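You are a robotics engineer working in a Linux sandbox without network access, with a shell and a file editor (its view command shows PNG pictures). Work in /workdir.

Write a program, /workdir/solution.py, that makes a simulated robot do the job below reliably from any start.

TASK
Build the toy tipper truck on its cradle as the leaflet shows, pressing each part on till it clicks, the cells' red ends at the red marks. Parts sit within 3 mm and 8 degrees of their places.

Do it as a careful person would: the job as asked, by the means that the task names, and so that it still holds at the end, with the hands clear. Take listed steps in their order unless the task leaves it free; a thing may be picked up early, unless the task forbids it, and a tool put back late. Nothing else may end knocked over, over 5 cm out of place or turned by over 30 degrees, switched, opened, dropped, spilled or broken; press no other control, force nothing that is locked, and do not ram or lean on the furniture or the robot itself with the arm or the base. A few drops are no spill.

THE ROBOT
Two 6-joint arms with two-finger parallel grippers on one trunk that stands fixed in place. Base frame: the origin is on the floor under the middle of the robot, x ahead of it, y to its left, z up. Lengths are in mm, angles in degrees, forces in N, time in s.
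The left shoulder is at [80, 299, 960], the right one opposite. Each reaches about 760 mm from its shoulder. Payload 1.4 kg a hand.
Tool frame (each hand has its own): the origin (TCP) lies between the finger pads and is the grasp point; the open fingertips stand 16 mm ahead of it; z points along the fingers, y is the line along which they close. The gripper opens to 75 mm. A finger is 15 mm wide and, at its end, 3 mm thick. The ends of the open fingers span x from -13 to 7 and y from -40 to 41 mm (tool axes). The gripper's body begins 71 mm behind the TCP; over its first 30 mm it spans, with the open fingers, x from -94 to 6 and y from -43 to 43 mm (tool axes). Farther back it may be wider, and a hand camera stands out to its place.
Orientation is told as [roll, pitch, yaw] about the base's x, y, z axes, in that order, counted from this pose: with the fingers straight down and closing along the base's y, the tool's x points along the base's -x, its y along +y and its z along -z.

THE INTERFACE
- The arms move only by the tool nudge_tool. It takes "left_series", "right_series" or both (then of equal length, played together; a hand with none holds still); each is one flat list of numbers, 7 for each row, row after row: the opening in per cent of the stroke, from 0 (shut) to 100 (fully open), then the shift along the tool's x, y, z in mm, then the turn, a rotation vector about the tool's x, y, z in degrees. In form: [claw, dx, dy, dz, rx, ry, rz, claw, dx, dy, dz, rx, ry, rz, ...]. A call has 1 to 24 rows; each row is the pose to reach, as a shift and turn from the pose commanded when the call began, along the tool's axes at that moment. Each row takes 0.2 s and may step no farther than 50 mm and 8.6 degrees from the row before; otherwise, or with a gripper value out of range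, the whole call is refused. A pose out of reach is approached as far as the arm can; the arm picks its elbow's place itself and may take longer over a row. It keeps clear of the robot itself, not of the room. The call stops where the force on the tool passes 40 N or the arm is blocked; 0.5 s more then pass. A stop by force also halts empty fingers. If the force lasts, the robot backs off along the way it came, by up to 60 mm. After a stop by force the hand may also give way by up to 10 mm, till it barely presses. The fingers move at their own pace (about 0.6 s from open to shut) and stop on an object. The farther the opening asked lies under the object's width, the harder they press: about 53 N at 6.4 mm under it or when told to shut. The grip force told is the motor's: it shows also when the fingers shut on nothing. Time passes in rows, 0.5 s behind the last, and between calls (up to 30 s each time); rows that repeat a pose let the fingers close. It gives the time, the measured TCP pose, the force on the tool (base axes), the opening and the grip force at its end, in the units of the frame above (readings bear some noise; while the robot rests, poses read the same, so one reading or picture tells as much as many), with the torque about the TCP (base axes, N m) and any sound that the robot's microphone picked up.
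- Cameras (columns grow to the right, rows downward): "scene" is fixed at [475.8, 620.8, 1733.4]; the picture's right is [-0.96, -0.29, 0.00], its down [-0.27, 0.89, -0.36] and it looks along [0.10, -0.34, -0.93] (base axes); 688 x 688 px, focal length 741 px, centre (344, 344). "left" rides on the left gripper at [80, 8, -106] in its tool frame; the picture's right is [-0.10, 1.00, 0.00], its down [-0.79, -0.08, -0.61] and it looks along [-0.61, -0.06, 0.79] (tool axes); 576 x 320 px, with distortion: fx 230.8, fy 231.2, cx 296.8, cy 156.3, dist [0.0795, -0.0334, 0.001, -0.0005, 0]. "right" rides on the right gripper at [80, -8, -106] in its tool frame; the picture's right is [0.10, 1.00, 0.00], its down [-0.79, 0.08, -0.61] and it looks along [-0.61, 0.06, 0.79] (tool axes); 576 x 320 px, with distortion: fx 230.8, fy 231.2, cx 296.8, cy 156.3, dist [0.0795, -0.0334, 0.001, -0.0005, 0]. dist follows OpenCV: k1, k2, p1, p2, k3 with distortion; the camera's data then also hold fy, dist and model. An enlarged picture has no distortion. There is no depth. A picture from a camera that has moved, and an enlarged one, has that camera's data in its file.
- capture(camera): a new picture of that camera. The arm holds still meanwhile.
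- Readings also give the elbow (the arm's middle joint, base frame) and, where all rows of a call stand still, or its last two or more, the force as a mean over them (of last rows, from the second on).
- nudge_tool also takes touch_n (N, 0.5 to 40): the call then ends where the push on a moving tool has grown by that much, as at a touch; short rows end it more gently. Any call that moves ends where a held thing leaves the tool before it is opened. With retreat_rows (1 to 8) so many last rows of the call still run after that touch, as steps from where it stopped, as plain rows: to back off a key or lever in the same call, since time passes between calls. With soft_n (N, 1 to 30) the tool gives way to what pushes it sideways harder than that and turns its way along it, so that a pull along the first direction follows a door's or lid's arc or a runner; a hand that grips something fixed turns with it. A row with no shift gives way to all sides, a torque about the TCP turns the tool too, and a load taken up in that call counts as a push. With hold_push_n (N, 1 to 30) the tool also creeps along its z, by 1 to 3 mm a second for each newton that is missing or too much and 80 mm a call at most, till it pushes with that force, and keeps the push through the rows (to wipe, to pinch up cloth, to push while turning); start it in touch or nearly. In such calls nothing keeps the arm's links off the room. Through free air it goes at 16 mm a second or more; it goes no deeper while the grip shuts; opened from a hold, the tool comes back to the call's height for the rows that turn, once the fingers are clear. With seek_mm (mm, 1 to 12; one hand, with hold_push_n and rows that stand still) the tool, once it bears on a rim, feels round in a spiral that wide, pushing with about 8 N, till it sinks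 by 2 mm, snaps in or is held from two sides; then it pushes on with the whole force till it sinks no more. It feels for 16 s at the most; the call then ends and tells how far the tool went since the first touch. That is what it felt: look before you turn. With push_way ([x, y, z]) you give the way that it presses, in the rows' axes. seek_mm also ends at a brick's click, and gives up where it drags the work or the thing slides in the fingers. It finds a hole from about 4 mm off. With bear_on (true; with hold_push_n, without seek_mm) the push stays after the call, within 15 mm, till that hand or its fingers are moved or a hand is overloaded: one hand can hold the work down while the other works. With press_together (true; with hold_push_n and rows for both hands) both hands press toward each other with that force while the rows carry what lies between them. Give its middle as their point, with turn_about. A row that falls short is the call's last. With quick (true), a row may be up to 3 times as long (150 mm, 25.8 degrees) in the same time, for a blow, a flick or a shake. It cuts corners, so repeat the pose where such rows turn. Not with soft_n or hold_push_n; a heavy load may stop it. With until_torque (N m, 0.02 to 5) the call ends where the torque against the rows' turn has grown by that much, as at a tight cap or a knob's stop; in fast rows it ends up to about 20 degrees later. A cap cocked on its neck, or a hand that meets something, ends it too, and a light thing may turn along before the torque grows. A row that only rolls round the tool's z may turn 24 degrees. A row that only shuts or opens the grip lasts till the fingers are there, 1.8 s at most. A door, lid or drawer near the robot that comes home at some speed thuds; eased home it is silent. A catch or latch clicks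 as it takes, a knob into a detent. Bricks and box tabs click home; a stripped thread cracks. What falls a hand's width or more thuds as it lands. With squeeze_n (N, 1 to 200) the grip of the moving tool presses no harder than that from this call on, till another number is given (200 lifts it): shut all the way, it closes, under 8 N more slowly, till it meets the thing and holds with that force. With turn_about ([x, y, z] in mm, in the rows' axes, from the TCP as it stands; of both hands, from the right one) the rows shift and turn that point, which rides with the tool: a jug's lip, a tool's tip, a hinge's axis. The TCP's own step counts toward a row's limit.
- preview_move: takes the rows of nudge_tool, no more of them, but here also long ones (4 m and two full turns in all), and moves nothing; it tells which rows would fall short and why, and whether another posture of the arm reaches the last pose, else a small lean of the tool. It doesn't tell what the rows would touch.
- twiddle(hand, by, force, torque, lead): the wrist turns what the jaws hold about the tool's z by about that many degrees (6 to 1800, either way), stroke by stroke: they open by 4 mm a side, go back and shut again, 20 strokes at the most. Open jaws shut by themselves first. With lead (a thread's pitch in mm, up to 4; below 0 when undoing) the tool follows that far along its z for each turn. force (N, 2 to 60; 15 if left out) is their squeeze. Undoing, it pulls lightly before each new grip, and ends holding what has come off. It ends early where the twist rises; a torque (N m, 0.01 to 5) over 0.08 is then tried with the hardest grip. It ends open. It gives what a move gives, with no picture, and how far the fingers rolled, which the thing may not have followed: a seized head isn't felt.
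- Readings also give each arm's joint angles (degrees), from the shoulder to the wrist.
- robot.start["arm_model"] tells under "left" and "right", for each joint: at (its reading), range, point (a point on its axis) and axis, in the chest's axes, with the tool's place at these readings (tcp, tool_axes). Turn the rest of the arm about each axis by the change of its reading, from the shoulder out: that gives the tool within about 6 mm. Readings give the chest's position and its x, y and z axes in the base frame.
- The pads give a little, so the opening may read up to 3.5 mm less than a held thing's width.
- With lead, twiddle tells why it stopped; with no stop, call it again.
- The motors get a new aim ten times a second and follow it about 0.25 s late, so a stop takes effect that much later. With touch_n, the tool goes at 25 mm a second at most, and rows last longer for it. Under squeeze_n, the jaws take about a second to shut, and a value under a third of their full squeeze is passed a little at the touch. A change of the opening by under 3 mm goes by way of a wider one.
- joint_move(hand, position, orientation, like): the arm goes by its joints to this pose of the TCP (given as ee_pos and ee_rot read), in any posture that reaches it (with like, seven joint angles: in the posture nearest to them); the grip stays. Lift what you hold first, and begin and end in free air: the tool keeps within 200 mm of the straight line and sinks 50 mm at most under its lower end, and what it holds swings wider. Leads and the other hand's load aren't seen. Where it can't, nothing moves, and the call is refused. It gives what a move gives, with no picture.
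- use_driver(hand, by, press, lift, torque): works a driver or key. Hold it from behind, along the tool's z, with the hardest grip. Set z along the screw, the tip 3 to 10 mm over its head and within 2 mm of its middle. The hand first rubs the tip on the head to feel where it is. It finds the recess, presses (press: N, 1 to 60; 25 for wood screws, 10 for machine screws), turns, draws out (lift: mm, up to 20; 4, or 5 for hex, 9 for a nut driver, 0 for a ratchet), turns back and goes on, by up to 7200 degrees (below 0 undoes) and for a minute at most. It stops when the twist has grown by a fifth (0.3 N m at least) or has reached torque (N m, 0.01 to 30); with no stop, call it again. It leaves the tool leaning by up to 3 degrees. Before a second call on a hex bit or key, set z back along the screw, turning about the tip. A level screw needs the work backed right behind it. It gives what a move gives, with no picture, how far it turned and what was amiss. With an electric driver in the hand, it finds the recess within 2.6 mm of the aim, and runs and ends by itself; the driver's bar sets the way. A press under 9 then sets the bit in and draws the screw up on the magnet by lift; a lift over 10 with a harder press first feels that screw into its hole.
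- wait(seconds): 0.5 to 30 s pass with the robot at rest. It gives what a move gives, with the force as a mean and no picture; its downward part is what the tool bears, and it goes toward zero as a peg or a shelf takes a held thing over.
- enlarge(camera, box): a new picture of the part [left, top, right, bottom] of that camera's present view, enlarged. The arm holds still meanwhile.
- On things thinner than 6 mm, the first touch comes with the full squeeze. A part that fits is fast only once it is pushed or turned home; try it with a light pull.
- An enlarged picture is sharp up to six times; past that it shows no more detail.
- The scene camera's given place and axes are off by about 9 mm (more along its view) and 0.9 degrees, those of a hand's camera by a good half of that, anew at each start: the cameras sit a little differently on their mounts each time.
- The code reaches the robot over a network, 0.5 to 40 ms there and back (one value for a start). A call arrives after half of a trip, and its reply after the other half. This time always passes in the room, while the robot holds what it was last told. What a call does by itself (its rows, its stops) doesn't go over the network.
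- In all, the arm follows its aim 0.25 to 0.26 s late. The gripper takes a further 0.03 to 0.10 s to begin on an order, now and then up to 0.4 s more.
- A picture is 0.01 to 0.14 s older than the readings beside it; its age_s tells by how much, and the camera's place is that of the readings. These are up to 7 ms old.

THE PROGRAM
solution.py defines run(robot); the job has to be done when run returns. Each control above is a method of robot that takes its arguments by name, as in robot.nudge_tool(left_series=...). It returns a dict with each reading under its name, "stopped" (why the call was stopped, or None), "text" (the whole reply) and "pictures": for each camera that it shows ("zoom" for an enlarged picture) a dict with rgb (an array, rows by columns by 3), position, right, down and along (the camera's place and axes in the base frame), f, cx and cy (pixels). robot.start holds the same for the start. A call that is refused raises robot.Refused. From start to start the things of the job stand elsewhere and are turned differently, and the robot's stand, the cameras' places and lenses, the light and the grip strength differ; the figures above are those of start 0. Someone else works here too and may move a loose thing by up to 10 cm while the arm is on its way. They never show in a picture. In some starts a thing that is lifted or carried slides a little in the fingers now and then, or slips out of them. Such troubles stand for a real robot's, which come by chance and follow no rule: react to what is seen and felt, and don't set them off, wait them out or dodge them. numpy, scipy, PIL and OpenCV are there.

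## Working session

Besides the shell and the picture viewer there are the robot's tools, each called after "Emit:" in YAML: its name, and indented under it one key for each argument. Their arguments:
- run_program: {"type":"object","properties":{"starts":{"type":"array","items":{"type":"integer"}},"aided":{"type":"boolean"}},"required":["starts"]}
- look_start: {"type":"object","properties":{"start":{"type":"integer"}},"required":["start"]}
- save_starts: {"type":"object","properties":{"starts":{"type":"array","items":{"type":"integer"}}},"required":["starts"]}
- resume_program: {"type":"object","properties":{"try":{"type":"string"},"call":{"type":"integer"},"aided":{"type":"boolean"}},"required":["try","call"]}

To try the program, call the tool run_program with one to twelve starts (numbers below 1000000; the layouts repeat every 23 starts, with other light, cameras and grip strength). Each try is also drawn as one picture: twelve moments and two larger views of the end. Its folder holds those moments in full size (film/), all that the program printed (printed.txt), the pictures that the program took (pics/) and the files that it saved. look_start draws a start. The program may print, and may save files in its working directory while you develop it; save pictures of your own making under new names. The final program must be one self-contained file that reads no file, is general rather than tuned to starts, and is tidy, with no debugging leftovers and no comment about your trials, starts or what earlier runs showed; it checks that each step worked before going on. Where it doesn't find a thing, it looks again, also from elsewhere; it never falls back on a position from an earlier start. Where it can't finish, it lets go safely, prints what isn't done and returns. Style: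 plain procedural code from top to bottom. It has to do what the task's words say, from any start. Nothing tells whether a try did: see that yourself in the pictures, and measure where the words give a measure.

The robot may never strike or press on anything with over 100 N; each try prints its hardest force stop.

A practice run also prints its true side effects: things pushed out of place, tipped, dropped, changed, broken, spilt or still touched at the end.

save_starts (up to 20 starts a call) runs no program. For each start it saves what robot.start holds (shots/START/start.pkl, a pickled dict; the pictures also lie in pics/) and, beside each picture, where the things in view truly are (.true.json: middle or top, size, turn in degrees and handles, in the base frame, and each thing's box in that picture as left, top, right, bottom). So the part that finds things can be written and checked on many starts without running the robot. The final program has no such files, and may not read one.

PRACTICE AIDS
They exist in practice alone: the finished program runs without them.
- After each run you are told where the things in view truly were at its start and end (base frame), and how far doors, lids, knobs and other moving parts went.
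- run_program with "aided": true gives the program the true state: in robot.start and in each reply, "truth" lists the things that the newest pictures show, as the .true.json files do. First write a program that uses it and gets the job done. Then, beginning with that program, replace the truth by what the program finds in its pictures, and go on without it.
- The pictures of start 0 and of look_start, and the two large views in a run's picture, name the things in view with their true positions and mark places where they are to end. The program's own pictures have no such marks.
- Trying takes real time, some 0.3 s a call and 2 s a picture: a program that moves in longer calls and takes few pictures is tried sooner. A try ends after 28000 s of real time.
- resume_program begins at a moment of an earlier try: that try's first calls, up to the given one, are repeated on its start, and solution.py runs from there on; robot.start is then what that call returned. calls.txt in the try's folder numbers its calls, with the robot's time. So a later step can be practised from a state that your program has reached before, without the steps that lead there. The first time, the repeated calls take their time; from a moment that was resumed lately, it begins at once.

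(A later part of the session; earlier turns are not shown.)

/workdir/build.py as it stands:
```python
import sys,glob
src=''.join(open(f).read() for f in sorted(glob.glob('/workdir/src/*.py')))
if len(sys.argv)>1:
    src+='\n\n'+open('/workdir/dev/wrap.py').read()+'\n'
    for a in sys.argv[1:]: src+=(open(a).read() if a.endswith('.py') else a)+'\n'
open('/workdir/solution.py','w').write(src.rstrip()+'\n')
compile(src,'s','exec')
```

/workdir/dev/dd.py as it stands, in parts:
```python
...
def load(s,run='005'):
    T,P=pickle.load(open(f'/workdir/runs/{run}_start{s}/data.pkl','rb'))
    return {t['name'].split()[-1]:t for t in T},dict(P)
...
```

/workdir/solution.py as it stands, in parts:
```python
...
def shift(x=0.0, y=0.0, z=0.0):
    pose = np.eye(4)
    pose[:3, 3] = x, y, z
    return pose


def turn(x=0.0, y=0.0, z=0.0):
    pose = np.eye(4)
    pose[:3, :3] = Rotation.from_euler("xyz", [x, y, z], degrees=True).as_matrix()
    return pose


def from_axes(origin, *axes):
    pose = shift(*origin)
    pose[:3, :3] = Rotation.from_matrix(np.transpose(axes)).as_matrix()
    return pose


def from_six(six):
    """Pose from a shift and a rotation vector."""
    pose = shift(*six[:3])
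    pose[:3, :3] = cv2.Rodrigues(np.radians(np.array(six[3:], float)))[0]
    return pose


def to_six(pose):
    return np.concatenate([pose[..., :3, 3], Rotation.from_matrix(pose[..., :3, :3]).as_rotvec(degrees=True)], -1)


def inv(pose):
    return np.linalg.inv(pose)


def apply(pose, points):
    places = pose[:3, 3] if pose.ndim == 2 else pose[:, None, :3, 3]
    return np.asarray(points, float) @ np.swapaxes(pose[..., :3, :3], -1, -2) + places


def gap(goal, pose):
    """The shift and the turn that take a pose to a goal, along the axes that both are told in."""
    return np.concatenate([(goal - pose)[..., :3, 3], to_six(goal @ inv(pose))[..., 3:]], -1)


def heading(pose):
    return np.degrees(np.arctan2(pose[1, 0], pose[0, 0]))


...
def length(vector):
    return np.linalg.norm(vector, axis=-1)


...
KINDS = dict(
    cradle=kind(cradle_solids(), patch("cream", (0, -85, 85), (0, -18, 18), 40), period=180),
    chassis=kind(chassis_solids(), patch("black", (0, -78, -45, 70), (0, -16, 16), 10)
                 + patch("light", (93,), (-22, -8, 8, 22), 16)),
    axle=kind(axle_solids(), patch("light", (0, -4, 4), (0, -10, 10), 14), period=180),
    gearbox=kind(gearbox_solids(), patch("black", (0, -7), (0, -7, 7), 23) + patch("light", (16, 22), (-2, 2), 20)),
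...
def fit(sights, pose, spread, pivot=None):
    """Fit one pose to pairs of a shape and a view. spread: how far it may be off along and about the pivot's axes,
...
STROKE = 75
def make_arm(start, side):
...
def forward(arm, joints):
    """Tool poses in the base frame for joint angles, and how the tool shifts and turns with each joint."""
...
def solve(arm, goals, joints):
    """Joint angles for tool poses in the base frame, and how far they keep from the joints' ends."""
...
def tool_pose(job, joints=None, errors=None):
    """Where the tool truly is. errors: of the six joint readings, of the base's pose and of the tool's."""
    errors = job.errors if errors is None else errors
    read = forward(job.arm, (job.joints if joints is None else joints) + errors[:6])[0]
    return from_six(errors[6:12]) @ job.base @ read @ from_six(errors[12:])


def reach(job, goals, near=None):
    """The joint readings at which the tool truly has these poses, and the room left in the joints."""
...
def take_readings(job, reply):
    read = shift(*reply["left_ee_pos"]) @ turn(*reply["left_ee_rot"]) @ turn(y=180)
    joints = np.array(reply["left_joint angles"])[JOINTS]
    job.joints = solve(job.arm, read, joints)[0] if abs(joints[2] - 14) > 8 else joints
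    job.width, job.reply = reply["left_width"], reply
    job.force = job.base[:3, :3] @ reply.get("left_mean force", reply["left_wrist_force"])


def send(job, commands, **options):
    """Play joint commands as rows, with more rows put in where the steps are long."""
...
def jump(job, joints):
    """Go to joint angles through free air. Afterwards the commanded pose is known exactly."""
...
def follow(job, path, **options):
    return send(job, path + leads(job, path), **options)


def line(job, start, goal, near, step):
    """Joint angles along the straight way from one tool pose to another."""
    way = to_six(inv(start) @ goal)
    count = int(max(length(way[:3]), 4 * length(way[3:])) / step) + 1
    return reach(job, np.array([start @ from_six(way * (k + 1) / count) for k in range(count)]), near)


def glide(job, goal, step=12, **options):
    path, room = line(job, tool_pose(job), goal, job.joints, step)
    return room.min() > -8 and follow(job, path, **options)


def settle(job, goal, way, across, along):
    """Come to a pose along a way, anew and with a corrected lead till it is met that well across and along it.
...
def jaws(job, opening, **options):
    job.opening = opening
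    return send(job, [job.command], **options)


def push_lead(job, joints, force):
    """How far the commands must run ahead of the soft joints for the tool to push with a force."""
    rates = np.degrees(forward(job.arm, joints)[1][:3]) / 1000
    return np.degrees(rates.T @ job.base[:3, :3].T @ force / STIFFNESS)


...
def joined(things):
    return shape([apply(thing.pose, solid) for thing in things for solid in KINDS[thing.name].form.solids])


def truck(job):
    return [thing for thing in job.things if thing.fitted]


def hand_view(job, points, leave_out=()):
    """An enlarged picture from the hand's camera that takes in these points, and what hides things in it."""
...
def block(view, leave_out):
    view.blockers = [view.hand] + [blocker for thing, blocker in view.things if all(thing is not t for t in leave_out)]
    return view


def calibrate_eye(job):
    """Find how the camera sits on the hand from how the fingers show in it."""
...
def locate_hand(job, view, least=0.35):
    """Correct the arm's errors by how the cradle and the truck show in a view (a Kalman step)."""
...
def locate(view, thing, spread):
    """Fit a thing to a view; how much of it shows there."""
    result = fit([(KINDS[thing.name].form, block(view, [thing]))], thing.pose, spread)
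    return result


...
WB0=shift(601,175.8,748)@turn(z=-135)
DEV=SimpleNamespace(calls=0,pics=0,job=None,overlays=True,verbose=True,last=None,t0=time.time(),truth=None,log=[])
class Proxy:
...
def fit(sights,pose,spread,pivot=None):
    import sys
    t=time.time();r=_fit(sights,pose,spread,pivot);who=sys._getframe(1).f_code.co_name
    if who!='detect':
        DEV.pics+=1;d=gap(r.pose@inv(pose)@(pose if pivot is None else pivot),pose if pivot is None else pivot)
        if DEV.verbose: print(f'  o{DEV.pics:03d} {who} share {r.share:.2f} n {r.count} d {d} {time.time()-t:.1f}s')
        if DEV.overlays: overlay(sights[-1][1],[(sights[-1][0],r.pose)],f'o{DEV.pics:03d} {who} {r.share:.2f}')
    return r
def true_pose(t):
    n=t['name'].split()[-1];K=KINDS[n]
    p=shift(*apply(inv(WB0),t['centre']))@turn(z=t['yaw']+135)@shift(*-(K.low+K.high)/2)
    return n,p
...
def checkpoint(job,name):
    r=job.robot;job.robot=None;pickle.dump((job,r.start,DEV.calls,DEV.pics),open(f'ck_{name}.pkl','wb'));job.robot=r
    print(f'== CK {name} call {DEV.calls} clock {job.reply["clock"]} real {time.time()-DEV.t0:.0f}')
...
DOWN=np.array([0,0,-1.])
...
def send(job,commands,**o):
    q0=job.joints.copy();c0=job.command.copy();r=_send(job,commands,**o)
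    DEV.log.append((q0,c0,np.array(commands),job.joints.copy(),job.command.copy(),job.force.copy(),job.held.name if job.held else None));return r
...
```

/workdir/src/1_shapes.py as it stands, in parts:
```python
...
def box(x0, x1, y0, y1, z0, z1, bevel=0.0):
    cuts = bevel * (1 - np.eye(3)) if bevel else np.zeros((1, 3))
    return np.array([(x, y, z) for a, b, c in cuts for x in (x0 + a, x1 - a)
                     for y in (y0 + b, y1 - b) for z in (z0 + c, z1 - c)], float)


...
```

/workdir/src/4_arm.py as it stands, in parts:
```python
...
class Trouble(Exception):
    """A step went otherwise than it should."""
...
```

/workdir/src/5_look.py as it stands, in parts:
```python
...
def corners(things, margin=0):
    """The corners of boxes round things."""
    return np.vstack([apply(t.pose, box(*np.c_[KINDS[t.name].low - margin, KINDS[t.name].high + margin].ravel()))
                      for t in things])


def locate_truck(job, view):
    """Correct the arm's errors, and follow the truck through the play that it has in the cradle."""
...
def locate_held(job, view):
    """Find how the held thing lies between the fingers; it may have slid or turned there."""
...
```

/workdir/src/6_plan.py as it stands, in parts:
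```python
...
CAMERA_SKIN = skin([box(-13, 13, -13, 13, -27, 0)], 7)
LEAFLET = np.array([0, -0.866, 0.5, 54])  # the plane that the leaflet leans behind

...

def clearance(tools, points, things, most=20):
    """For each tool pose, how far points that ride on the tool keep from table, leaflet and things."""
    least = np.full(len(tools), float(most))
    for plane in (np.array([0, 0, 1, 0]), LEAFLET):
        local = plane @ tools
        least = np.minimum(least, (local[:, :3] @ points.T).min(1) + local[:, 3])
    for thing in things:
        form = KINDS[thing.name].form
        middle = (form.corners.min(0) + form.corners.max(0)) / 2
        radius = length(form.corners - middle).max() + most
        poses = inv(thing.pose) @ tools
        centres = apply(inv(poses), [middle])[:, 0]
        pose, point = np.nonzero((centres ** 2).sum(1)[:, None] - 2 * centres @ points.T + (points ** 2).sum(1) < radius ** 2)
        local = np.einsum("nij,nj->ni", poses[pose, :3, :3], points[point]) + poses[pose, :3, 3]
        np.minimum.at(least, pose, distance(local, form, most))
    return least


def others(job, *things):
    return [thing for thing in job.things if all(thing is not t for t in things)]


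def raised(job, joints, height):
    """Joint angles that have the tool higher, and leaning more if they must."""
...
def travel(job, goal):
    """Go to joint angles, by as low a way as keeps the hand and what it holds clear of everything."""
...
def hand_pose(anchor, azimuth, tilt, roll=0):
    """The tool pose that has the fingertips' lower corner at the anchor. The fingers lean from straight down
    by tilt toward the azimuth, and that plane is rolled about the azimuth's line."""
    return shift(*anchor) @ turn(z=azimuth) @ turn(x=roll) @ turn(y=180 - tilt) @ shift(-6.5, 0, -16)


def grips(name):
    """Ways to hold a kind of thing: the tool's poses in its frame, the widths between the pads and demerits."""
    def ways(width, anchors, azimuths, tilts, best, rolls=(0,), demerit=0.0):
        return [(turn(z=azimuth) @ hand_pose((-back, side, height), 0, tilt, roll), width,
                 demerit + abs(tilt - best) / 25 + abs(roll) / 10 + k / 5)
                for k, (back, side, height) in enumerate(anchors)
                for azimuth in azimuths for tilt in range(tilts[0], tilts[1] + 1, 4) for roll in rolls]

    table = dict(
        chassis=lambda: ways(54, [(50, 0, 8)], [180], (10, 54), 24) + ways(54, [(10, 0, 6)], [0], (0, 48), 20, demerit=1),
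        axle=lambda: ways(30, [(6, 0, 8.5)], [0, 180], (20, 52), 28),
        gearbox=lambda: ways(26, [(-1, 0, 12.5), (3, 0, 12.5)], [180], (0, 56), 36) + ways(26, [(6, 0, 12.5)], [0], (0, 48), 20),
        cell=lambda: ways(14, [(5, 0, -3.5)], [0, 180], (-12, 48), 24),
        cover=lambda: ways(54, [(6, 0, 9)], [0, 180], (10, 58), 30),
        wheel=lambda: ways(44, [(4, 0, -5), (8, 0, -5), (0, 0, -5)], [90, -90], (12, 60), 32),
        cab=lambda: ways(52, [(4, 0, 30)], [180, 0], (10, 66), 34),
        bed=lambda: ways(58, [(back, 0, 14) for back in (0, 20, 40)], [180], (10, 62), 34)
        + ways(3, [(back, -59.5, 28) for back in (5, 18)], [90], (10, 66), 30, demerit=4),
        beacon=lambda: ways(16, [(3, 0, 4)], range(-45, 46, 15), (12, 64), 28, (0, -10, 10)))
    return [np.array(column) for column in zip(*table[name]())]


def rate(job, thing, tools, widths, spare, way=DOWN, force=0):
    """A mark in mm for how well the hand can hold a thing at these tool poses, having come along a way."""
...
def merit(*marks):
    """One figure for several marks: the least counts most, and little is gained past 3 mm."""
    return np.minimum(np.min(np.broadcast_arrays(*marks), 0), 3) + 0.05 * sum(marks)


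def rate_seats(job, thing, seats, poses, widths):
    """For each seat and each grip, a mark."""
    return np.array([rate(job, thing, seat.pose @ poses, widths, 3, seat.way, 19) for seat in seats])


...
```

```bash
cd /workdir && python3 - <<'E'
s=open('src/6_plan.py').read()
s=s.replace("LEAFLET = np.array([0, -0.866, 0.5, 54])  # the plane that the leaflet leans behind","TABLE = np.array([0, 0, 1, 0])\nLEAFLET = np.array([0, -0.866, 0.5, 54])  # the plane that the leaflet leans behind")
s=s.replace("def clearance(tools, points, things, most=20):","def clearance(tools, points, things, most=20, planes=(TABLE, LEAFLET)):").replace("for plane in (np.array([0, 0, 1, 0]), LEAFLET):","for plane in planes:")
s=s.replace("(12, 64), 28, (0, -10, 10)))","(12, 64), 28))")
a=s.index('def rate_seats')
s=s[:a]+'''def seat_pose(seat, offset=np.eye(4)):
    """Where a part is to be; an offset is taken about its origin, along the axes of what it sits on."""
    return seat.on.pose @ shift(*seat.place) @ offset @ turn(z=seat.angle)


def rate_seats(job, thing, seats, poses, widths):
    """A mark for each seat and each grip."""
    return np.array([rate(job, thing, seat_pose(seat) @ poses, widths, 3, seat.way, 19) for seat in seats])


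def resting_places(job, thing):
    """Free places to set a thing down: the holders of its kind, or spots on the table where parts lay."""
    obstacles = others(job, thing)
    if KINDS[thing.name].rest:
        places = [other.home @ turn(z=angle) for other in job.things if other.name == thing.name for angle in (0, 180)]
        obstacles = [other for other in obstacles if other.name != "holder"]
    else:
        spots = [other.home[:2, 3] for other in job.things[1:] if not KINDS[other.name].rest and other.name != "holder"]
        spots.sort(key=lambda spot: length(spot - apply(job.base, job.arm.points[0])[:2]))
        places = [shift(*spot) @ turn(z=angle) for spot in spots[:4] for angle in range(0, 360, 12)]
    places = np.array(places)
    free = clearance(places, KINDS[thing.name].skin, obstacles, 12, [LEAFLET])
    return places[free >= free.max() - 3]


def staging(job, thing, seats, poses, widths):
    """For each of these grips, the merit and the pose of the best place to set the thing down,
    from where it can be taken anew for a seat."""
    next_poses, next_widths, demerits = grips(thing.name)
    seated = rate_seats(job, thing, seats, next_poses, next_widths).max(0)
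    places = resting_places(job, thing)
    again = np.max([merit(rate(job, thing, places @ next_poses[k], next_widths[[k] * len(places)], 12), seated[k])
                    - demerits[k] for k in np.argsort(demerits - merit(seated))[:4]], 0)
    places, again = (values[again > again.max() - 1.5] for values in (places, again))
    merits = np.array([again + merit(rate(job, thing, places @ pose, np.full(len(places), width), 12))
                       for pose, width in zip(poses, widths)])
    return merits.max(1), places[merits.argmax(1)]


def choose_grip(job, thing, seats):
    """The best grip for a thing where it lies, its width, and whether it also serves at a seat."""
    poses, widths, demerits = grips(thing.name)
    here = rate(job, thing, thing.pose @ poses, widths, 12)
    seated = rate_seats(job, thing, seats, poses, widths).max(0)
    direct = merit(here, seated) - demerits
    best = direct.argmax()
    if min(here[best], seated[best]) > 0.5 and direct[best] > (merit(8, seated) - demerits).max() - 2:
        return poses[best], widths[best], True
    if here.max() < -2:
        raise Trouble(f"the hand can't get at the {thing.name}")
    some = np.flatnonzero(here > min(here.max() - 0.7, 3))
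    some = some[::len(some) // 12 + 1]
    best = some[(merit(here[some]) - 0.5 * demerits[some] + staging(job, thing, seats, poses[some], widths[some])[0]).argmax()]
    return poses[best], widths[best], False


'''
open('src/6_plan.py','w').write(s)
E
cat > src/8_job.py <<'E'
# ---------------------------------------------------------------- handling the parts

FORCES = (3, 6, 10, 14, 19)


def seat(on, place, depth, angle=0, way=DOWN, entry=((np.eye(4), (0, 0, 0)),)):
    """depth: how far the part goes in. entry: the offsets from the seat that it passes, and the forces there."""
    return SimpleNamespace(on=on, place=place, depth=depth, angle=angle, way=np.array(way, float), entry=entry)


def seats_for(job, name):
    """The free seats for a kind of part, as the leaflet shows them."""
    on = {thing.name: thing for thing in truck(job)}
    chassis = on.get("chassis")
    low_end_first = [(shift(-3, 0, 4) @ turn(y=8), (0, 0, -1)), (shift(1, 0, 3) @ turn(y=8), (2, 0, -2)),
                     (shift(1, 0, 3) @ turn(y=8), (5, 0, -2)), (np.eye(4), (4, 0, -3))]
    seats = dict(
        chassis=[seat(on["cradle"], (0, 0, 40), 7)],
        axle=[seat(chassis, (60, 0, 3), 10, angle) for angle in (0, 180)],
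        gearbox=[seat(chassis, (-62, 0, 3), 10)],
        cell=[seat(chassis, (10.5, y, 16), 7, angle, entry=low_end_first) for y, angle in ((-10.6, 0), (10.6, 180))],
        cover=[seat(chassis, (10.5, 0, 7), 10, angle, entry=[(shift(0.7), (0, 0, 0))]) for angle in (0, 180)],
        wheel=[seat(chassis, (x, 37 * side, 10), 10, 90 + 90 * side, (0, -side, 0)) for x in (60, -62) for side in (-1, 1)],
        cab=[seat(chassis, (64, 0, 18), 7)],
        bed=[seat(chassis, (-28, 0, 28), 7)],
        beacon=[seat(on.get("cab"), (-5, 0, 50), 6, 125)])[name]
    return [s for s in seats if all(length((seat_pose(s) - t.pose)[:3, 3]) > 5 for t in truck(job) if t.name == name)]


def find(job, thing):
    """Look at a loose thing with the hand's camera and tell how far it lies from where it was thought to be."""
    view = hand_view(job, corners([thing], 14))
    result = locate(view, thing, (6, 6, 2.5, 0.8, 0.8, 4 * (KINDS[thing.name].period > 1)))
    if result.share < 0.33:
        thing.lost = True
        raise Trouble(f"the {thing.name} isn't where it was")
    if thing.name == "wheel":
        turned = fit([(KINDS["wheel"].form, view)], result.pose @ turn(z=180), (1, 1, 1, 0.5, 0, 0.5))
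        result = max(result, turned, key=lambda option: option.share)
    moved = gap(result.pose, thing.pose)
    thing.pose = result.pose
    return max(length(moved[:3]), length(moved[3:]))


def pick(job, thing, grip, width):
    """Take a thing up. Gives False where it lies so far off that the grip has to be chosen anew."""
    height = corners([thing])[:, 2].max() - apply(thing.pose @ grip, [6.5, 0, 16])[2]
    jaws(job, min(width + 16, STROKE))
    travel(job, raised(job, reach(job, thing.pose @ grip)[0], height + 22))
    if find(job, thing) > 14:
        return False
    glide(job, shift(z=height + 8) @ thing.pose @ grip)
    for _ in range(3):
        settle(job, thing.pose @ grip, DOWN, 1.5, 1.5)
        if find(job, thing) > 14:
            raise Trouble(f"the {thing.name} was moved")
        if length(gap(thing.pose @ grip, tool_pose(job))[:3]) < 2.6:
            break
    jaws(job, 0, squeeze_n=50)
    if not width - 4 < job.width < width + 3 or job.width < 0.6:
        raise Trouble(f"the fingers didn't close on the {thing.name}")
    if not thing.taken:
        thing.home, thing.taken = thing.pose.copy(), True
    job.in_hand = from_six(to_six(inv(tool_pose(job)) @ thing.pose @ grip) * [1, 0, 1, 0, 1, 0]) @ inv(grip)
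    job.held, job.held_width = thing, job.width
    follow(job, [raised(job, job.joints, 25)])
    locate_held(job, hand_view(job, corners([thing], 8) + [0, 0, 25]))
    return True


def let_go(job, spare):
    """Ease off, open the fingers by so much and lift the hand away."""
    send(job, [job.joints])
    job.held = None
    jaws(job, job.width + spare)
    follow(job, [raised(job, job.joints, height) for height in (10, 20, 30, 40)])


def press(job, goal, lead, force):
    joints = reach(job, goal, job.joints)[0]
    send(job, [joints + lead + push_lead(job, joints, np.array(force, float))])


def go_in(job, start, goal, lead):
    send(job, line(job, start, goal, job.joints, 4)[0] + lead)


def set_down(job, place):
    thing = job.held
    travel(job, reach(job, shift(z=25) @ place @ inv(job.in_hand))[0])
    locate_held(job, hand_view(job, apply(tool_pose(job) @ job.in_hand @ inv(thing.pose), corners([thing], 8))))
    goal = place @ inv(job.in_hand)
    lead = settle(job, shift(z=9) @ goal, DOWN, 1.2, 3.5)
    go_in(job, shift(z=9) @ goal, goal, lead)
    press(job, goal, lead, 2 * DOWN)
    thing.pose = place.copy()
    let_go(job, 14)


def offer(job, seat):
    """Bring the held part to just before its seat, by eye. Gives that tool pose and the lead that met it."""
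    def before(distance):
        return shift(*-seat.way * (seat.depth + distance)) @ seat_pose(seat, seat.entry[0][0]) @ inv(job.in_hand)

    travel(job, reach(job, before(18))[0])
    locate_truck(job, hand_view(job, corners(truck(job))))
    lead = None
    for allowed in (0, 0.9, 1.0, 1.2, 1.4, 99):
        near = corners([job.held], 8)
        view = hand_view(job, np.vstack([near, apply(seat_pose(seat) @ inv(job.held.pose), near)]))
        locate_held(job, view)
        locate_truck(job, block(view, []))
        miss = gap(before(5), tool_pose(job))
        if length(np.cross(miss[:3], seat.way)) < allowed and length(miss[3:]) < 2 * allowed:
            break
        lead = settle(job, before(5), seat.way, 0.7, 3.5)
    return before(5), lead


def press_home(job, seat):
    """Put the held part in its seat and press, harder and harder, till it clicks."""
    start, lead = offer(job, seat)
    goals = [seat_pose(seat, offset) @ inv(job.in_hand) for offset, _ in seat.entry]
    job.clicked = False
    go_in(job, start, goals[0], lead)
    for goal, (_, force) in zip(goals, seat.entry):
        if any(force):
            press(job, goal, lead, force)
    for force in FORCES[:2] if job.held.name == "chassis" else FORCES:
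        if not job.clicked:
            press(job, goals[-1], lead, force * seat.way + DOWN * 0.1 * force)


def how_far_out(job, seat):
    """How far the held part, as the picture shows it, stands off its seat."""
    tool = tool_pose(job)
    view = hand_view(job, corners([job.held], 25))
    seen = fit([(joined(truck(job)), block(view, truck(job)))], np.eye(4), (4, 4, 4, 1.2, 1.2, 1.2), shift(*tool[:3, 3]))
    return length((job.held.pose - seen.pose @ seat_pose(seat))[:3, 3])


def poke(job, thing):
    """Press on the top of a part that lies in its seat, with the shut fingertips."""
    place = apply(thing.pose, [0, 0, KINDS[thing.name].high[2]])
    tools = np.array([hand_pose(place, azimuth, tilt) for azimuth in range(90, 181, 30) for tilt in range(20, 60, 10)])
    goal = tools[(rate(job, thing, tools, np.zeros(len(tools)), 0, DOWN, 19) + 3 * length(tools[:, :2, 2]) * -1).argmax()]
    jaws(job, 0)
    travel(job, reach(job, shift(z=22) @ goal)[0])
    lead = settle(job, shift(z=7) @ goal, DOWN, 1.5, 3.5)
    go_in(job, shift(z=7) @ goal, goal, lead)
    for force in FORCES:
        if not job.clicked:
            press(job, goal, lead, force * DOWN)
    let_go(job, 0)


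def sits(job, thing, seat):
    """Whether a look shows the part in its seat. Its pose becomes the one that is seen."""
    jaws(job, STROKE)
    thing.pose = seat_pose(seat)
    locate_truck(job, hand_view(job, corners(truck(job) + [thing])))
    thing.pose = seat_pose(seat)
    result = locate(hand_view(job, corners([thing], 15)), thing, (3, 3, 3, 3, 3, 3))
    off = gap(result.pose, thing.pose)
    thing.pose = result.pose
    return result.share > 0.25 and length(off[:3]) < 2.5 and length(off[3:]) < (2.5 if thing.name == "chassis" else 8)


def recover(job):
    """After trouble: free the hand and lift it."""
    if not job.held:
        job.opening = min(job.width + 10, STROKE)
        send(job, [job.joints])
    follow(job, [raised(job, job.joints, height) for height in (15, 30, 45)])
    jump(job, job.joints)


def mount(job, thing):
    """Fit one part to the truck, with as many tries as it takes, within reason."""
    final, misses, troubled = False, 0, False
    for _ in range(30):
        try:
            if troubled:
                troubled = False
                recover(job)
            if thing.lost:
                survey(job)
            seats = seats_for(job, thing.name)
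            if not job.held:
                grip, width, final = choose_grip(job, thing, seats)
                misses = 0
                if not pick(job, thing, grip, width):
                    continue
            held = inv(job.in_hand)[None], np.array([job.held_width])
            marks = rate_seats(job, thing, seats, *held)[:, 0]
            if not final or marks.max() < -1.5 or misses >= 6:
                set_down(job, staging(job, thing, seats, *held)[1][0])
                continue
            seat = seats[marks.argmax()]
            press_home(job, seat)
            if not job.clicked and how_far_out(job, seat) > 3:
                misses += 1
                glide(job, shift(*-seat.way * (seat.depth + 12)) @ tool_pose(job))
                continue
            let_go(job, 4 if thing.name == "cell" else 10)
            if sits(job, thing, seat) and not job.clicked and thing.name != "chassis":
                poke(job, thing)
                sits(job, thing, seat)
            if job.clicked or (thing.name == "chassis" and sits(job, thing, seat)):
                thing.pose, thing.fitted = thing.pose if thing.name == "chassis" else seat_pose(seat), True
                return True
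        except Trouble as trouble:
            print(f"{thing.name}: {trouble}")
            troubled = True
    return False


E
cat > dev/x1.py <<'E'
def new_thing(name,pose,fitted=False): return SimpleNamespace(name=name,pose=pose,home=pose.copy(),fitted=fitted,taken=False,lost=False)
def survey(job):
    if hasattr(job,'eye') and job.things: travel(job,solve(job.arm,shift(150,520,1000)@turn(z=60)@turn(y=180),job.joints)[0])
    T=[true_pose(t) for t in job.robot.capture(camera='scene')['truth'] if t['name'].split()[-1] in KINDS]
    if not job.things:
        job.things=[new_thing('cradle',np.eye(4),True)]+[new_thing(n,p) for n,p in T]
        for t in list(job.things):
            t.pose[2,3]=KINDS[t.name].rest;t.home=t.pose.copy()
            if KINDS[t.name].rest: job.things.append(new_thing('holder',shift(*t.pose[:2,3])))
    for t in job.things:
        if t.lost:
            c=[p for n,p in T if n==t.name and all(length((p-o.pose)[:3,3])>6 for o in job.things if o is not t and o.name==n)]
            t.pose=min(c,key=lambda p:length((p-t.pose)[:3,3]));t.lost=False;print('  refound',t.name,to_six(t.pose))
        if t.name=='beacon' and not t.fitted: d=t.pose[:3,3]-apply(job.base,job.arm.points[0]);t.pose=shift(*t.pose[:3,3])@turn(z=np.degrees(np.arctan2(d[1],d[0])))
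def begin(robot):
    robot=Proxy(robot);arm=make_arm(robot.start,'left')
    job=SimpleNamespace(robot=robot,arm=arm,base=inv(WB0),errors=np.zeros(18),opening=STROKE,held=None,in_hand=None,things=[],clicked=False,
        doubt=np.diag(np.r_[[1,1.5,1.5,1.5,1.5,1.5],[10,10,10,.3,.3,1],[2,2,2,.5,.5,.5]]**2))
    take_readings(job,robot.start);job.command=job.joints
    lens=robot.start['pictures']['left'];job.eye=inv(forward(arm,job.joints)[0])@from_axes(*(lens[k] for k in("position","right","down","along")))
    r=robot.start;R=shift(*r['right_ee_pos'])@turn(*r['right_ee_rot'])@turn(y=180);d=to_six(inv(R)@shift(260,-250,1020)@turn(y=180))
    robot.nudge_tool(right_series=[float(x) for k in range(1,8) for x in [100,*d*k/7]])
    jump(job,solve(arm,shift(150,520,1000)@turn(z=60)@turn(y=180),job.joints)[0])
    survey(job)
    travel(job,reach(job,hand_pose((20,0,140),90,40))[0]);print('eye',calibrate_eye(job),job.eye[:3,3])
    for p in (hand_pose((0,-10,95),110,25),hand_pose((-30,0,100),180,35),hand_pose((40,-30,90),75,40)):
        q,room=reach(job,p);travel(job,q)
        locate_hand(job,hand_view(job,KINDS['cradle'].form.corners))
    return job
def part(job,n,k=0): return [t for t in job.things if t.name==n][k]
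E
cat > dev/x3.py <<'E'
def traced(name,after):
    f=globals()[name]
    def g(job,*a,**k):
        n=DEV.calls;t=time.time();r=f(job,*a,**k);s=after(job,r,DEV.calls-n,*a)
        if s: print(f' {name}[{DEV.calls}]',s,f'{time.time()-t:.0f}s' if time.time()-t>8 else '')
        return r
    globals()[name]=g
def gdesc(G):
    z=G[:3,2];y=G[:3,1];az=np.degrees(np.arctan2(-y[0],y[1]));return f'N {apply(G,[6.5,0,16])} az {az:.0f} tilt {np.degrees(np.arctan2(z[0]*np.cos(np.radians(az))+z[1]*np.sin(np.radians(az)),-z[2])):.0f}'
traced('choose_grip',lambda job,r,n,t,s:f'{t.name} at {t.pose[:3,3]} h {heading(t.pose):.0f}: {gdesc(r[0])} final {r[2]}')
traced('pick',lambda job,r,n,t,G,w:f'{r} width {job.width} '+(f'in hand {to_six(job.in_hand@G)}' if r else ''))
traced('set_down',lambda job,r,n,p:f'{p[:3,3]} h {heading(p):.0f}')
traced('offer',lambda job,r,n,s:f'{n} calls miss {gap(r[0],tool_pose(job))} q {job.joints}')
traced('press',lambda job,r,n,g,l,f:DEV.verbose and f'F {np.array(f)} off {-gap(g,tool_pose(job))} read {job.force}')
traced('press_home',lambda job,r,n,s:f'clicked {job.clicked} read {job.force}')
traced('how_far_out',lambda job,r,n,s:f'{r:.1f}')
traced('poke',lambda job,r,n,s:f'clicked {job.clicked}')
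traced('sits',lambda job,r,n,t,s:f'{r} {gap(t.pose,seat_pose(s))}')
def true_rel(job,name):
    DEV.calls+=1;T=[(true_pose(t),t['tilt']) for t in job.robot.r.capture(camera='scene').get('truth',[]) if t['name'].split()[-1] in KINDS]
    c=[(p,k) for (n,p),k in T if n=='chassis']
    if c: print('  TRUE chassis',to_six(c[0][0])[[0,1,2,5]],c[0][1],[(n,str(to_six(inv(c[0][0])@p)[[0,1,2,5]]),k) for (n,p),k in T if n==name and p[2,3]>35])
ORDER=['chassis','axle','gearbox','cell','cover','wheel','cab','bed','beacon']
def build(job,names=ORDER):
    for name in names:
        for k,t in enumerate([t for t in job.things if t.name==name]):
            if not t.fitted:
                ok=mount(job,t);true_rel(job,name);checkpoint(job,f'{name}{k}')
                if not ok: print('FAILED',name);return
E
cat > /tmp/p3.py <<'E'
import os;os.environ['OMP_NUM_THREADS']='1'
exec(open('/workdir/solution.py').read())
import json,glob
job0,start,_,_=pickle.load(open('/workdir/runs/016_start1/ck_cal.pkl','rb'))
for s in map(int,__import__('sys').argv[1:]):
    job=copy.deepcopy(job0);job.things=[];T=json.load(open(f'/workdir/shots/{s}/pics/000_scene.true.json'))['things']
    job.robot=SimpleNamespace(capture=lambda **k:dict(truth=T));survey(job);print('== start',s)
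    for name in ORDER:
        for t in [t for t in job.things if t.name==name]:
            if name=='wheel' and t.pose[1,3]>0: t.pose=t.pose@turn(z=180)
            seats=seats_for(job,name);t0=time.time()
            for k in range(3):
                try: G,w,final=choose_grip(job,t,seats)
                except Trouble as e: print('   !!!',e,t.pose[:3,3]);G=None;break
                here=rate(job,t,(t.pose@G)[None],np.array([w]),12)[0]
                if final: break
                m,pl=staging(job,t,seats,G[None],np.array([w]));t.pose=pl[0];print(f'    here {here:.1f} stage merit {m[0]:.1f}')
            if G is None: t.pose=seat_pose(seats[0]);t.fitted=True;continue
            m=rate_seats(job,t,seats,G[None],np.array([w]))[:,0];se=seats[m.argmax()];t.pose=seat_pose(se);t.fitted=True
            print(f'    here {here:.1f} seat {m} q {reach(job,t.pose@G)[0]} {time.time()-t0:.0f}s')
E
python3 build.py dev/x1.py dev/x3.py && python3 /tmp/p3.py 1
```

```text
== start 1
 choose_grip[0] chassis at [  1.8 -95.7   0. ] h 2: N [50. -0.  8.] az 180 tilt 22 final True 
    here 8.0 seat [8.] q [ 20.3  61.   49.3  57.9 110.7  64.5] 0s
 choose_grip[0] axle at [  82.6 -172.     0. ] h 98: N [-6.   0.   8.5] az -0 tilt 28 final True 
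    here 8.0 seat [-99.    1.2] q [ 24.   55.8  59.3  51.7 116.8  67.3] 0s
 choose_grip[0] gearbox at [ -51.2 -197.7    0. ] h 82: N [-6.   0.  12.5] az -0 tilt 16 final False 
    here 8.0 stage merit 7.1
 choose_grip[0] gearbox at [  82.6 -172.     0. ] h -144: N [-1.   0.  12.5] az 180 tilt 36 final True 
    here 8.0 seat [6.] q [ 13.9  70.1  33.1  53.8 120.9  54.1] 3s
 choose_grip[0] cell at [ 178.  -161.4   12.5] h 0: N [ 5.  -0.  -3.5] az 180 tilt 24 final True 
    here 3.5 seat [  2.1 -99. ] q [ 17.   61.   48.5  56.3 111.8  60.7] 1s
 choose_grip[0] cell at [ 171.  -123.2   12.5] h 0: N [-5.   0.  -3.5] az -0 tilt 24 final True 
    here 1.2 seat [2.1] q [ 18.1  70.7  29.5  66.1 112.   61.8] 0s
 choose_grip[0] cover at [-133.8 -197.4    0. ] h 9: N [ 6. -0.  9.] az 180 tilt 30 final True 
    here 8.0 seat [  4.4 -99. ] q [ 19.6  60.   50.7  52.9 117.6  62.1] 1s
 choose_grip[0] wheel at [187.2 -41.8  27.5] h 0: N [-0. -4. -5.] az 90 tilt 32 final True 
    here 8.0 seat [  1.6 -99.    3.2 -99. ] q [  1.8  55.5  63.5  34.3  69.1 -37.5] 1s
 choose_grip[0] wheel at [267.1 -42.5  27.5] h 0: N [-0. -8. -5.] az 90 tilt 32 final True 
    here 8.0 seat [  5.5 -99.  -99. ] q [ 13.   37.6  97.   15.2  74.1 -26.8] 1s
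 choose_grip[0] wheel at [187.2  19.   27.5] h 180: N [ 0.  0. -5.] az -90 tilt 20 final True 
    here 8.0 seat [  1.6 -99. ] q [ 20.   66.4  39.9  53.1  82.2 -22.7] 1s
 choose_grip[0] wheel at [267.1  18.3  27.5] h 180: N [ 0.  0. -5.] az -90 tilt 36 final True 
    here 8.0 seat [1.3] q [  6.4  72.4  32.1  43.7  68.8 -31.8] 0s
 choose_grip[0] cab at [-197.1  -80.     0. ] h 0: N [ 4. -0. 30.] az 180 tilt 38 final True 
    here 7.1 seat [8.] q [ 27.6  50.   64.1  50.2 126.7  69.1] 0s
 choose_grip[0] bed at [-212.3    5.5    0. ] h 2: N [59.5 -5.  28. ] az 90 tilt 50 final False 
    here 8.0 stage merit 7.2
 choose_grip[0] bed at [ -51.2 -197.7    0. ] h 0: N [ 0. -0. 14.] az 180 tilt 34 final True 
    here 8.0 seat [8.] q [ 16.5  63.5  39.2  56.9 120.1  57.6] 3s
 choose_grip[0] beacon at [-285.1  -60.2    0. ] h 145: N [-3.  0.  4.] az -0 tilt 52 final True 
    here 4.0 seat [4.1] q [ 21.3  26.3 111.2 -11.4  99.2   8.2] 0s
```

```bash
cd /workdir && python3 /tmp/p3.py 0 2 3 4 5 6 7 8 9 10 11 | grep -A1 -E "==|!!!|(cell|beacon|bed|cab) at" | grep -v "^--" | sed 's/choose_grip\[0\]//' | awk '/ at /{printf "%s |",$0;next}1' | cut -c1-150 | grep -E "==|!!!|here -|here [012]\.|beacon"
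cat > dev/r.py <<'E'
def run(robot):
    DEV.verbose=False;job=begin(robot);checkpoint(job,'cal');DEV.verbose=True
    travel(job,reach(job,hand_pose((110,-10,90),90,30))[0]);hand_view(job,box(60,190,70,90,10,70))
    build(job)
E
python3 build.py dev/x1.py dev/x3.py dev/r.py
```

```text
== start 0
  cell at [ 171.  -123.2   12.5] h 0: N [-5.   0.  -3.5] az -0 tilt 24 final True  |    here 1.2 seat [2.1] q [ 18.1  70.7  29.5  66.1 112.   61.8] 0s
  beacon at [-305.6  -66.6    0. ] h 146: N [-3.  0.  4.] az -0 tilt 56 final False  |    here -1.4 stage merit 2.0
  beacon at [ -45.1 -182.9    0. ] h -156: N [-2.1  2.1  4. ] az -45 tilt 28 final True  |    here 4.0 seat [4.1] q [ 15.7  44.3  67.3  43.7  73.1 -34
== start 2
  cell at [ 171.  -123.2   12.5] h 0: N [-5.   0.  -3.5] az -0 tilt 24 final True  |    here 1.2 seat [2.1] q [ 18.1  70.7  29.5  66.1 112.   61.8] 0s
  beacon at [-248.3 -128.1    0. ] h 148: N [-2.9  0.8  4. ] az -15 tilt 36 final True  |    here 4.0 seat [4.1] q [17.9 33.8 89.  19.1 86.2 -4.7] 0s
== start 3
  cell at [ 171.  -123.2   12.5] h 0: N [-5.   0.  -3.5] az -0 tilt 24 final True  |    here 1.2 seat [2.1] q [ 18.1  70.7  29.5  66.1 112.   61.8] 0s
  beacon at [-241.3  -75.8    0. ] h 144: N [-3.  0.  4.] az -0 tilt 40 final True  |    here 4.0 seat [4.1] q [20.5 31.3 95.  11.7 97.1  9.1] 0s
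== start 4
  cell at [ 171.  -123.2   12.5] h 0: N [-5.   0.  -3.5] az -0 tilt 24 final True  |    here 1.2 seat [2.1] q [ 18.1  70.7  29.5  66.1 112.   61.8] 0s
  beacon at [-193.9  -72.3    0. ] h 141: N [-3.  0.  4.] az -0 tilt 32 final True  |    here 4.0 seat [4.1] q [20.  37.  82.  27.1 95.8  9.4] 1s
== start 5
  cell at [ 171.  -123.2   12.5] h 0: N [-5.   0.  -3.5] az -0 tilt 24 final True  |    here 1.2 seat [2.1] q [ 18.1  70.7  29.5  66.1 112.   61.8] 0s
  beacon at [-283.7  -75.8    0. ] h 146: N [-2.9  0.8  4. ] az -15 tilt 52 final True  |    here 4.0 seat [4.1] q [ 17.   26.2 111.4 -11.7  83.9  -3.
== start 6
  cell at [ 171.  -123.2   12.5] h 0: N [-5.   0.  -3.5] az -0 tilt 24 final True  |    here 1.2 seat [2.1] q [ 18.1  70.7  29.5  66.1 112.   61.8] 0s
   !!! the hand can't get at the bed [-252.6    9.1    0. ] |  beacon at [-300.7  -97.     0. ] h 148: N [-2.9  0.8  4. ] az -15 tilt 52 final True  |
== start 7
  beacon at [-293.6  -97.     0. ] h 148: N [-3.  0.  4.] az -0 tilt 48 final True  |    here 3.9 seat [4.1] q [ 21.   27.5 106.2  -3.6  98.5   8.5] 0
== start 8
  cell at [ 171.  -123.2   12.5] h 0: N [-5.   0.  -3.5] az -0 tilt 24 final True  |    here 1.2 seat [2.1] q [ 18.1  70.7  29.5  66.1 112.   61.8] 0s
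  beacon at [-256.8  -85.7    0. ] h 145: N [-2.9  0.8  4. ] az -15 tilt 44 final True  |    here 4.0 seat [4.1] q [ 17.4  29.1 101.    3.8  85.1  -4.
== start 9
  cell at [ 171.  -123.2   12.5] h 0: N [-5.   0.  -3.5] az -0 tilt 24 final True  |    here 1.2 seat [2.1] q [ 18.1  70.7  29.5  66.1 112.   61.8] 0s
  beacon at [-292.9 -113.3    0. ] h 149: N [-2.9  0.8  4. ] az -15 tilt 48 final True  |    here 4.0 seat [4.1] q [ 17.2  27.4 106.4  -3.9  84.5  -4.
== start 10
  cell at [ 171.  -123.2   12.5] h 0: N [-5.   0.  -3.5] az -0 tilt 24 final True  |    here 1.2 seat [2.1] q [ 18.1  70.7  29.5  66.1 112.   61.8] 0s
  beacon at [-271.   -77.2    0. ] h 145: N [-2.9  0.8  4. ] az -15 tilt 48 final True  |    here 4.0 seat [4.1] q [ 17.2  27.4 106.4  -3.9  84.5  -4.
== start 11
  cell at [ 171.  -123.2   12.5] h 0: N [-5.   0.  -3.5] az -0 tilt 24 final True  |    here 1.2 seat [2.1] q [ 18.1  70.7  29.5  66.1 112.   61.8] 0s
  cab at [-181.5  -61.6    0. ] h 8: N [ 4. -0. 30.] az 180 tilt 54 final False  |    here 0.0 stage merit 7.2
  beacon at [-297.8  -75.8    0. ] h 146: N [-3.  0.  4.] az -0 tilt 52 final False  |    here 0.9 stage merit 6.6
  beacon at [  36.6 -174.1    0. ] h 60: N [-2.6  1.5  4. ] az -30 tilt 28 final True  |    here 4.0 seat [4.1] q [ 16.9  41.7  72.4  37.6  79.8 -19.6
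```

Emit:
run_program:
  starts: [0,2]
  aided: true

```text
start 0: the program ran to its end; ended at 1604 s after 873 calls; force stops 0; side effects: none; picture: runs/020_start0/film.png
truly, at the start (base frame, mm): truck chassis middle [546.0, 263.0, 765.0], turned -135.0 degrees; drive gearbox middle [512.0, 330.0, 759.0], turned -40.0 degrees; front axle middle [423.0, 254.0, 755.0], turned -51.0 degrees; truck wheel middle [439.0, 73.0, 776.0], turned -135.0 degrees; truck wheel middle [382.0, 17.0, 776.0], turned -135.0 degrees; truck wheel middle [482.0, 30.0, 776.0], turned -135.0 degrees; truck wheel middle [425.0, -26.0, 776.0], turned -135.0 degrees; pen cell middle [365.0, 169.0, 761.0], turned -135.0 degrees; pen cell middle [393.0, 142.0, 761.0], turned -135.0 degrees; battery cover middle [600.0, 417.0, 758.0], turned -133.0 degrees; truck cab middle [681.0, 368.0, 776.0], turned -128.0 degrees; roof beacon middle [770.0, 439.0, 756.0], turned -136.0 degrees; tipper bed middle [786.0, 354.0, 769.0], turned -135.0 degrees
truly, at the end (base frame, mm): truck chassis middle [599.0, 174.0, 805.0], turned -135.0 degrees; drive gearbox middle [637.0, 212.0, 803.0], turned -135.0 degrees; front axle middle [559.0, 134.0, 798.0], turned 45.0 degrees; truck wheel middle [400.0, 59.0, 776.0], turned 0.0 degrees; truck wheel middle [382.0, 17.0, 776.0], turned -135.0 degrees; truck wheel middle [482.0, 30.0, 776.0], turned -135.0 degrees; truck wheel middle [425.0, -26.0, 776.0], turned -135.0 degrees; pen cell middle [586.0, 177.0, 804.0], turned -135.0 degrees; pen cell middle [601.0, 161.0, 804.0], turned 45.0 degrees; battery cover middle [594.0, 169.0, 805.0], turned -135.0 degrees; truck cab middle [681.0, 368.0, 776.0], turned -128.0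 degrees; roof beacon middle [770.0, 439.0, 756.0], turned -136.0 degrees; tipper bed middle [786.0, 354.0, 769.0], turned -135.0 degrees; truck leaflet middle [748.0, 79.0, 881.0], turned -136.0 degrees; toy motor middle [721.0, -130.0, 758.0], turned -134.0 degrees; toy motor middle [714.0, -170.0, 792.0], turned -35.0 degrees
.  -0.1  0.  -0.1  0. ] 0.8s
 press[795] F [ 0.  0. -2.] off [ 34.3 -15.9   4.8  -0.3 -12.4 -48.9] read [-0.1 -0.1  4.5] 
 set_down[798] [188.9 -42.9  28. ] h 0 95s
 choose_grip[798] wheel at [188.9 -42.9  28. ] h 0: N [-0. -4. -5.] az 90 tilt 32 final True 
  o208 locate share 0.07 n 231 d [ 2.9 -0.9 -2.5  0.1  0.   1.8] 1.2s
wheel: the wheel isn't where it was
  refound wheel [224.8 -59.5  28.    0.    0.  -47. ]
 choose_grip[810] wheel at [224.8 -59.5  28. ] h -47: N [-0. -4. -5.] az 90 tilt 32 final True 
  o209 locate share 0.52 n 244 d [ 3.4 -0.5 -0.5  0.1 -0.2 -0.1] 0.8s
  o210 find share 0.51 n 194 d [-0.2 -0.2  0.1 -0.   0.  -0. ] 0.3s
  o211 locate share 0.55 n 287 d [-0.9 -0.5  0.3 -0.1 -0.   0.2] 0.8s
  o212 find share 0.56 n 221 d [-0.3 -0.2  0.1 -0.1  0.1 -0. ] 0.3s
wheel: the wheel was moved
 choose_grip[822] wheel at [226.9 -60.8  27.8] h 133: N [-0.  4. -5.] az -90 tilt 12 final False 
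  o213 locate share 0.60 n 189 d [ 0.8  0.9  0.2  0.3 -0.4 -0.3] 0.8s
  o214 find share 0.55 n 238 d [ 0.1  0.  -0.   0.1 -0.1  0. ] 0.4s
  o215 locate share 0.56 n 212 d [ 0.6 -0.2 -0.3 -0.1  0.   0.2] 0.7s
  o216 find share 0.56 n 262 d [ 0.1  0.1 -0.1  0.  -0.   0. ] 0.3s
wheel: the wheel was moved
 choose_grip[834] wheel at [228.5 -59.9  27.7] h -47: N [-0. -4. -5.] az 90 tilt 32 final True 
  o217 locate share 0.56 n 253 d [-1.6 -0.5 -0.3 -0.1 -0.1  0.1] 1.0s
  o218 find share 0.57 n 197 d [-0.2 -0.1  0.1 -0.   0.  -0. ] 0.4s
 pick[838] False width 59.5  8s
 choose_grip[838] wheel at [226.7 -60.5  27.5] h 133: N [-0.  4. -5.] az -90 tilt 12 final False 
  o219 locate share 0.60 n 191 d [ 1.1  0.5  0.8  0.1 -0.2 -0. ] 0.8s
  o220 find share 0.54 n 240 d [ 0.  0.  0.  0. -0. -0.] 0.3s
  o221 locate share 0.57 n 216 d [-0.8 -0.4 -0.5 -0.1  0.   0.2] 0.8s
  o222 find share 0.55 n 262 d [ 0.1  0.1 -0.1 -0.   0.   0. ] 0.4s
  o223 locate share 0.49 n 249 d [-0.1  0.1  0.2 -0.3  0.2  0. ] 0.8s
 pick[848] True width 42.7 in hand [-0.9  0.2 -2.5  0.1  0.4 -0. ] 26s
  o224 locate share 0.56 n 245 d [ 0.   0.1 -0.   0.3 -0.2  0.1] 0.6s
 press[864] F [ 0.  0. -2.] off [ 33.1 -16.4   5.1   0.2 -12.6 -48.6] read [ 0.7 -0.4  1.9] 
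 set_down[867] [188.9 -42.9  28. ] h 0 97s
 choose_grip[867] wheel at [188.9 -42.9  28. ] h 0: N [-0. -4. -5.] az 90 tilt 32 final True 
  o225 locate share 0.08 n 236 d [ 3.  -1.  -1.3  0.1  0.1  1.3] 0.9s
wheel: the wheel isn't where it was
  TRUE chassis [-0.4 -0.1 40.   0. ] 0 []
== CK wheel0 call 873 clock 1602.5 real 2932
FAILED wheel

start 2: the program ran to its end; ended at 1849 s after 1023 calls; force stops 0; side effects: none; picture: runs/020_start2/film.png
truly, at the start (base frame, mm): truck chassis middle [528.0, 233.0, 765.0], turned -138.0 degrees; drive gearbox middle [488.0, 343.0, 759.0], turned -34.0 degrees; front axle middle [428.0, 238.0, 755.0], turned -48.0 degrees; truck wheel middle [439.0, 73.0, 776.0], turned -135.0 degrees; truck wheel middle [382.0, 17.0, 776.0], turned -135.0 degrees; truck wheel middle [482.0, 30.0, 776.0], turned -135.0 degrees; truck wheel middle [425.0, -26.0, 776.0], turned -135.0 degrees; pen cell middle [365.0, 169.0, 761.0], turned -135.0 degrees; pen cell middle [393.0, 142.0, 761.0], turned -135.0 degrees; battery cover middle [621.0, 419.0, 758.0], turned -137.0 degrees; truck cab middle [683.0, 355.0, 776.0], turned -133.0 degrees; roof beacon middle [686.0, 442.0, 756.0], turned -161.0 degrees; tipper bed middle [781.0, 325.0, 769.0], turned -135.0 degrees
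truly, at the end (base frame, mm): truck chassis middle [598.0, 175.0, 805.0], turned -135.0 degrees; drive gearbox middle [636.0, 213.0, 803.0], turned -136.0 degrees; front axle middle [558.0, 134.0, 798.0], turned -135.0 degrees; truck wheel middle [399.0, 57.0, 776.0], turned -176.0 degrees; truck wheel middle [382.0, 17.0, 776.0], turned -135.0 degrees; truck wheel middle [482.0, 30.0, 776.0], turned -135.0 degrees; truck wheel middle [425.0, -26.0, 776.0], turned -135.0 degrees; pen cell middle [586.0, 177.0, 805.0], turned -135.0 degrees; pen cell middle [601.0, 162.0, 804.0], turned 46.0 degrees; battery cover middle [593.0, 169.0, 805.0], turned -135.0 degrees; truck cab middle [683.0, 355.0, 776.0], turned -133.0 degrees; roof beacon middle [686.0, 442.0, 756.0], turned -161.0 degrees; tipper bed middle [781.0, 325.0, 769.0], turned -135.0 degrees; truck leaflet middle [723.0, 58.0, 881.0], turned -133.0 degrees; toy motor middle [721.0, -130.0, 758.0], turned -134.0 degrees; toy motor middle [714.0, -170.0, 792.0], turned -35.0 degrees
eel at [190.8 -41.9  28.5] h -0: N [-0. -4. -5.] az 90 tilt 32 final True 
  o276 locate share 0.07 n 238 d [ 3.3 -0.2 -0.5  0.1 -0.   0.5] 1.0s
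wheel: the wheel isn't where it was
  refound wheel [226.2 -58.1  28.    0.    0.  -44. ]
 choose_grip[940] wheel at [226.2 -58.1  28. ] h -44: N [-0. -4. -5.] az 90 tilt 32 final True 
  o277 locate share 0.55 n 242 d [ 2.2 -0.2  1.4  0.3 -0.3 -0.4] 1.0s
  o278 find share 0.57 n 192 d [-0.3 -0.2  0.2  0.  -0.  -0. ] 0.3s
 pick[945] False width 59.5  13s
 choose_grip[945] wheel at [228.2 -58.5  29.6] h 136: N [-0.  4. -5.] az -90 tilt 12 final False 
  o279 locate share 0.62 n 184 d [ 0.8  0.5 -0.2  0.3 -0.3 -0.1] 0.8s
  o280 find share 0.57 n 230 d [ 0.1  0.  -0.   0.  -0.  -0. ] 0.3s
  o281 locate share 0.55 n 205 d [-0.8 -0.8 -0.2 -0.  -0.   0.1] 1.0s
  o282 find share 0.54 n 259 d [ 0.1  0.1 -0.1  0.  -0.  -0. ] 0.4s
  o283 locate share 0.50 n 238 d [-0.1 -0.1 -0.1 -0.8  0.8 -0.1] 0.8s
 pick[955] True width 42.9 in hand [-0.7 -0.  -3.5  0.   1.   0.1] 25s
  o284 locate share 0.55 n 236 d [-0.  -0.1 -0.2  0.1 -0.1  0.1] 1.0s
 press[972] F [ 0.  0. -2.] off [ 32.1 -15.3   4.9  -0.1 -12.3 -46.4] read [-0.1  0.8  3.9] 
 set_down[975] [190.8 -41.9  28.5] h -0 90s
 choose_grip[975] wheel at [190.8 -41.9  28.5] h -0: N [-0. -4. -5.] az 90 tilt 32 final True 
  o285 locate share 0.07 n 240 d [ 2.9 -4.2 -1.5  0.  -0.   1.5] 0.9s
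wheel: the wheel isn't where it was
  refound wheel [227.5 -59.6  28.    0.    0.  138. ]
 choose_grip[987] wheel at [227.5 -59.6  28. ] h 138: N [-0.  4. -5.] az -90 tilt 12 final False 
  o286 locate share 0.62 n 183 d [ 3.4  0.5  0.9  0.2 -0.1 -0.3] 0.8s
  o287 find share 0.49 n 230 d [ 0.   0.   0.   0.1 -0.  -0. ] 0.3s
  o288 locate share 0.63 n 205 d [ 0.7 -0.6 -0.   0.   0.1 -0.3] 0.7s
  o289 find share 0.47 n 259 d [ 0.  0. -0. -0.  0.  0.] 0.3s
  o290 locate share 0.59 n 236 d [-0.1 -0.   0.   0.   0.2 -0. ] 0.7s
 pick[998] True width 43.0 in hand [-1.4 -0.  -0.7 -0.1 -0.2  0.1] 28s
  o291 locate share 0.62 n 236 d [-0.2 -0.1 -0.2 -0.1 -0.2 -0. ] 0.6s
 press[1014] F [ 0.  0. -2.] off [ 32.4 -15.2   5.   -0.3 -11.4 -46.9] read [ 0.2 -1.6  2.4] 
 set_down[1017] [190.8 -41.9  28.5] h -0 90s
 choose_grip[1017] wheel at [190.8 -41.9  28.5] h -0: N [-0. -4. -5.] az 90 tilt 32 final True 
  o292 locate share 0.06 n 239 d [ 4.  -3.4 -1.8  0.  -0.  -1.4] 1.0s
wheel: the wheel isn't where it was
  TRUE chassis [-0.4 -1.6 40.   0. ] 0 []
== CK wheel0 call 1023 clock 1848.0 real 3448
FAILED wheel
```

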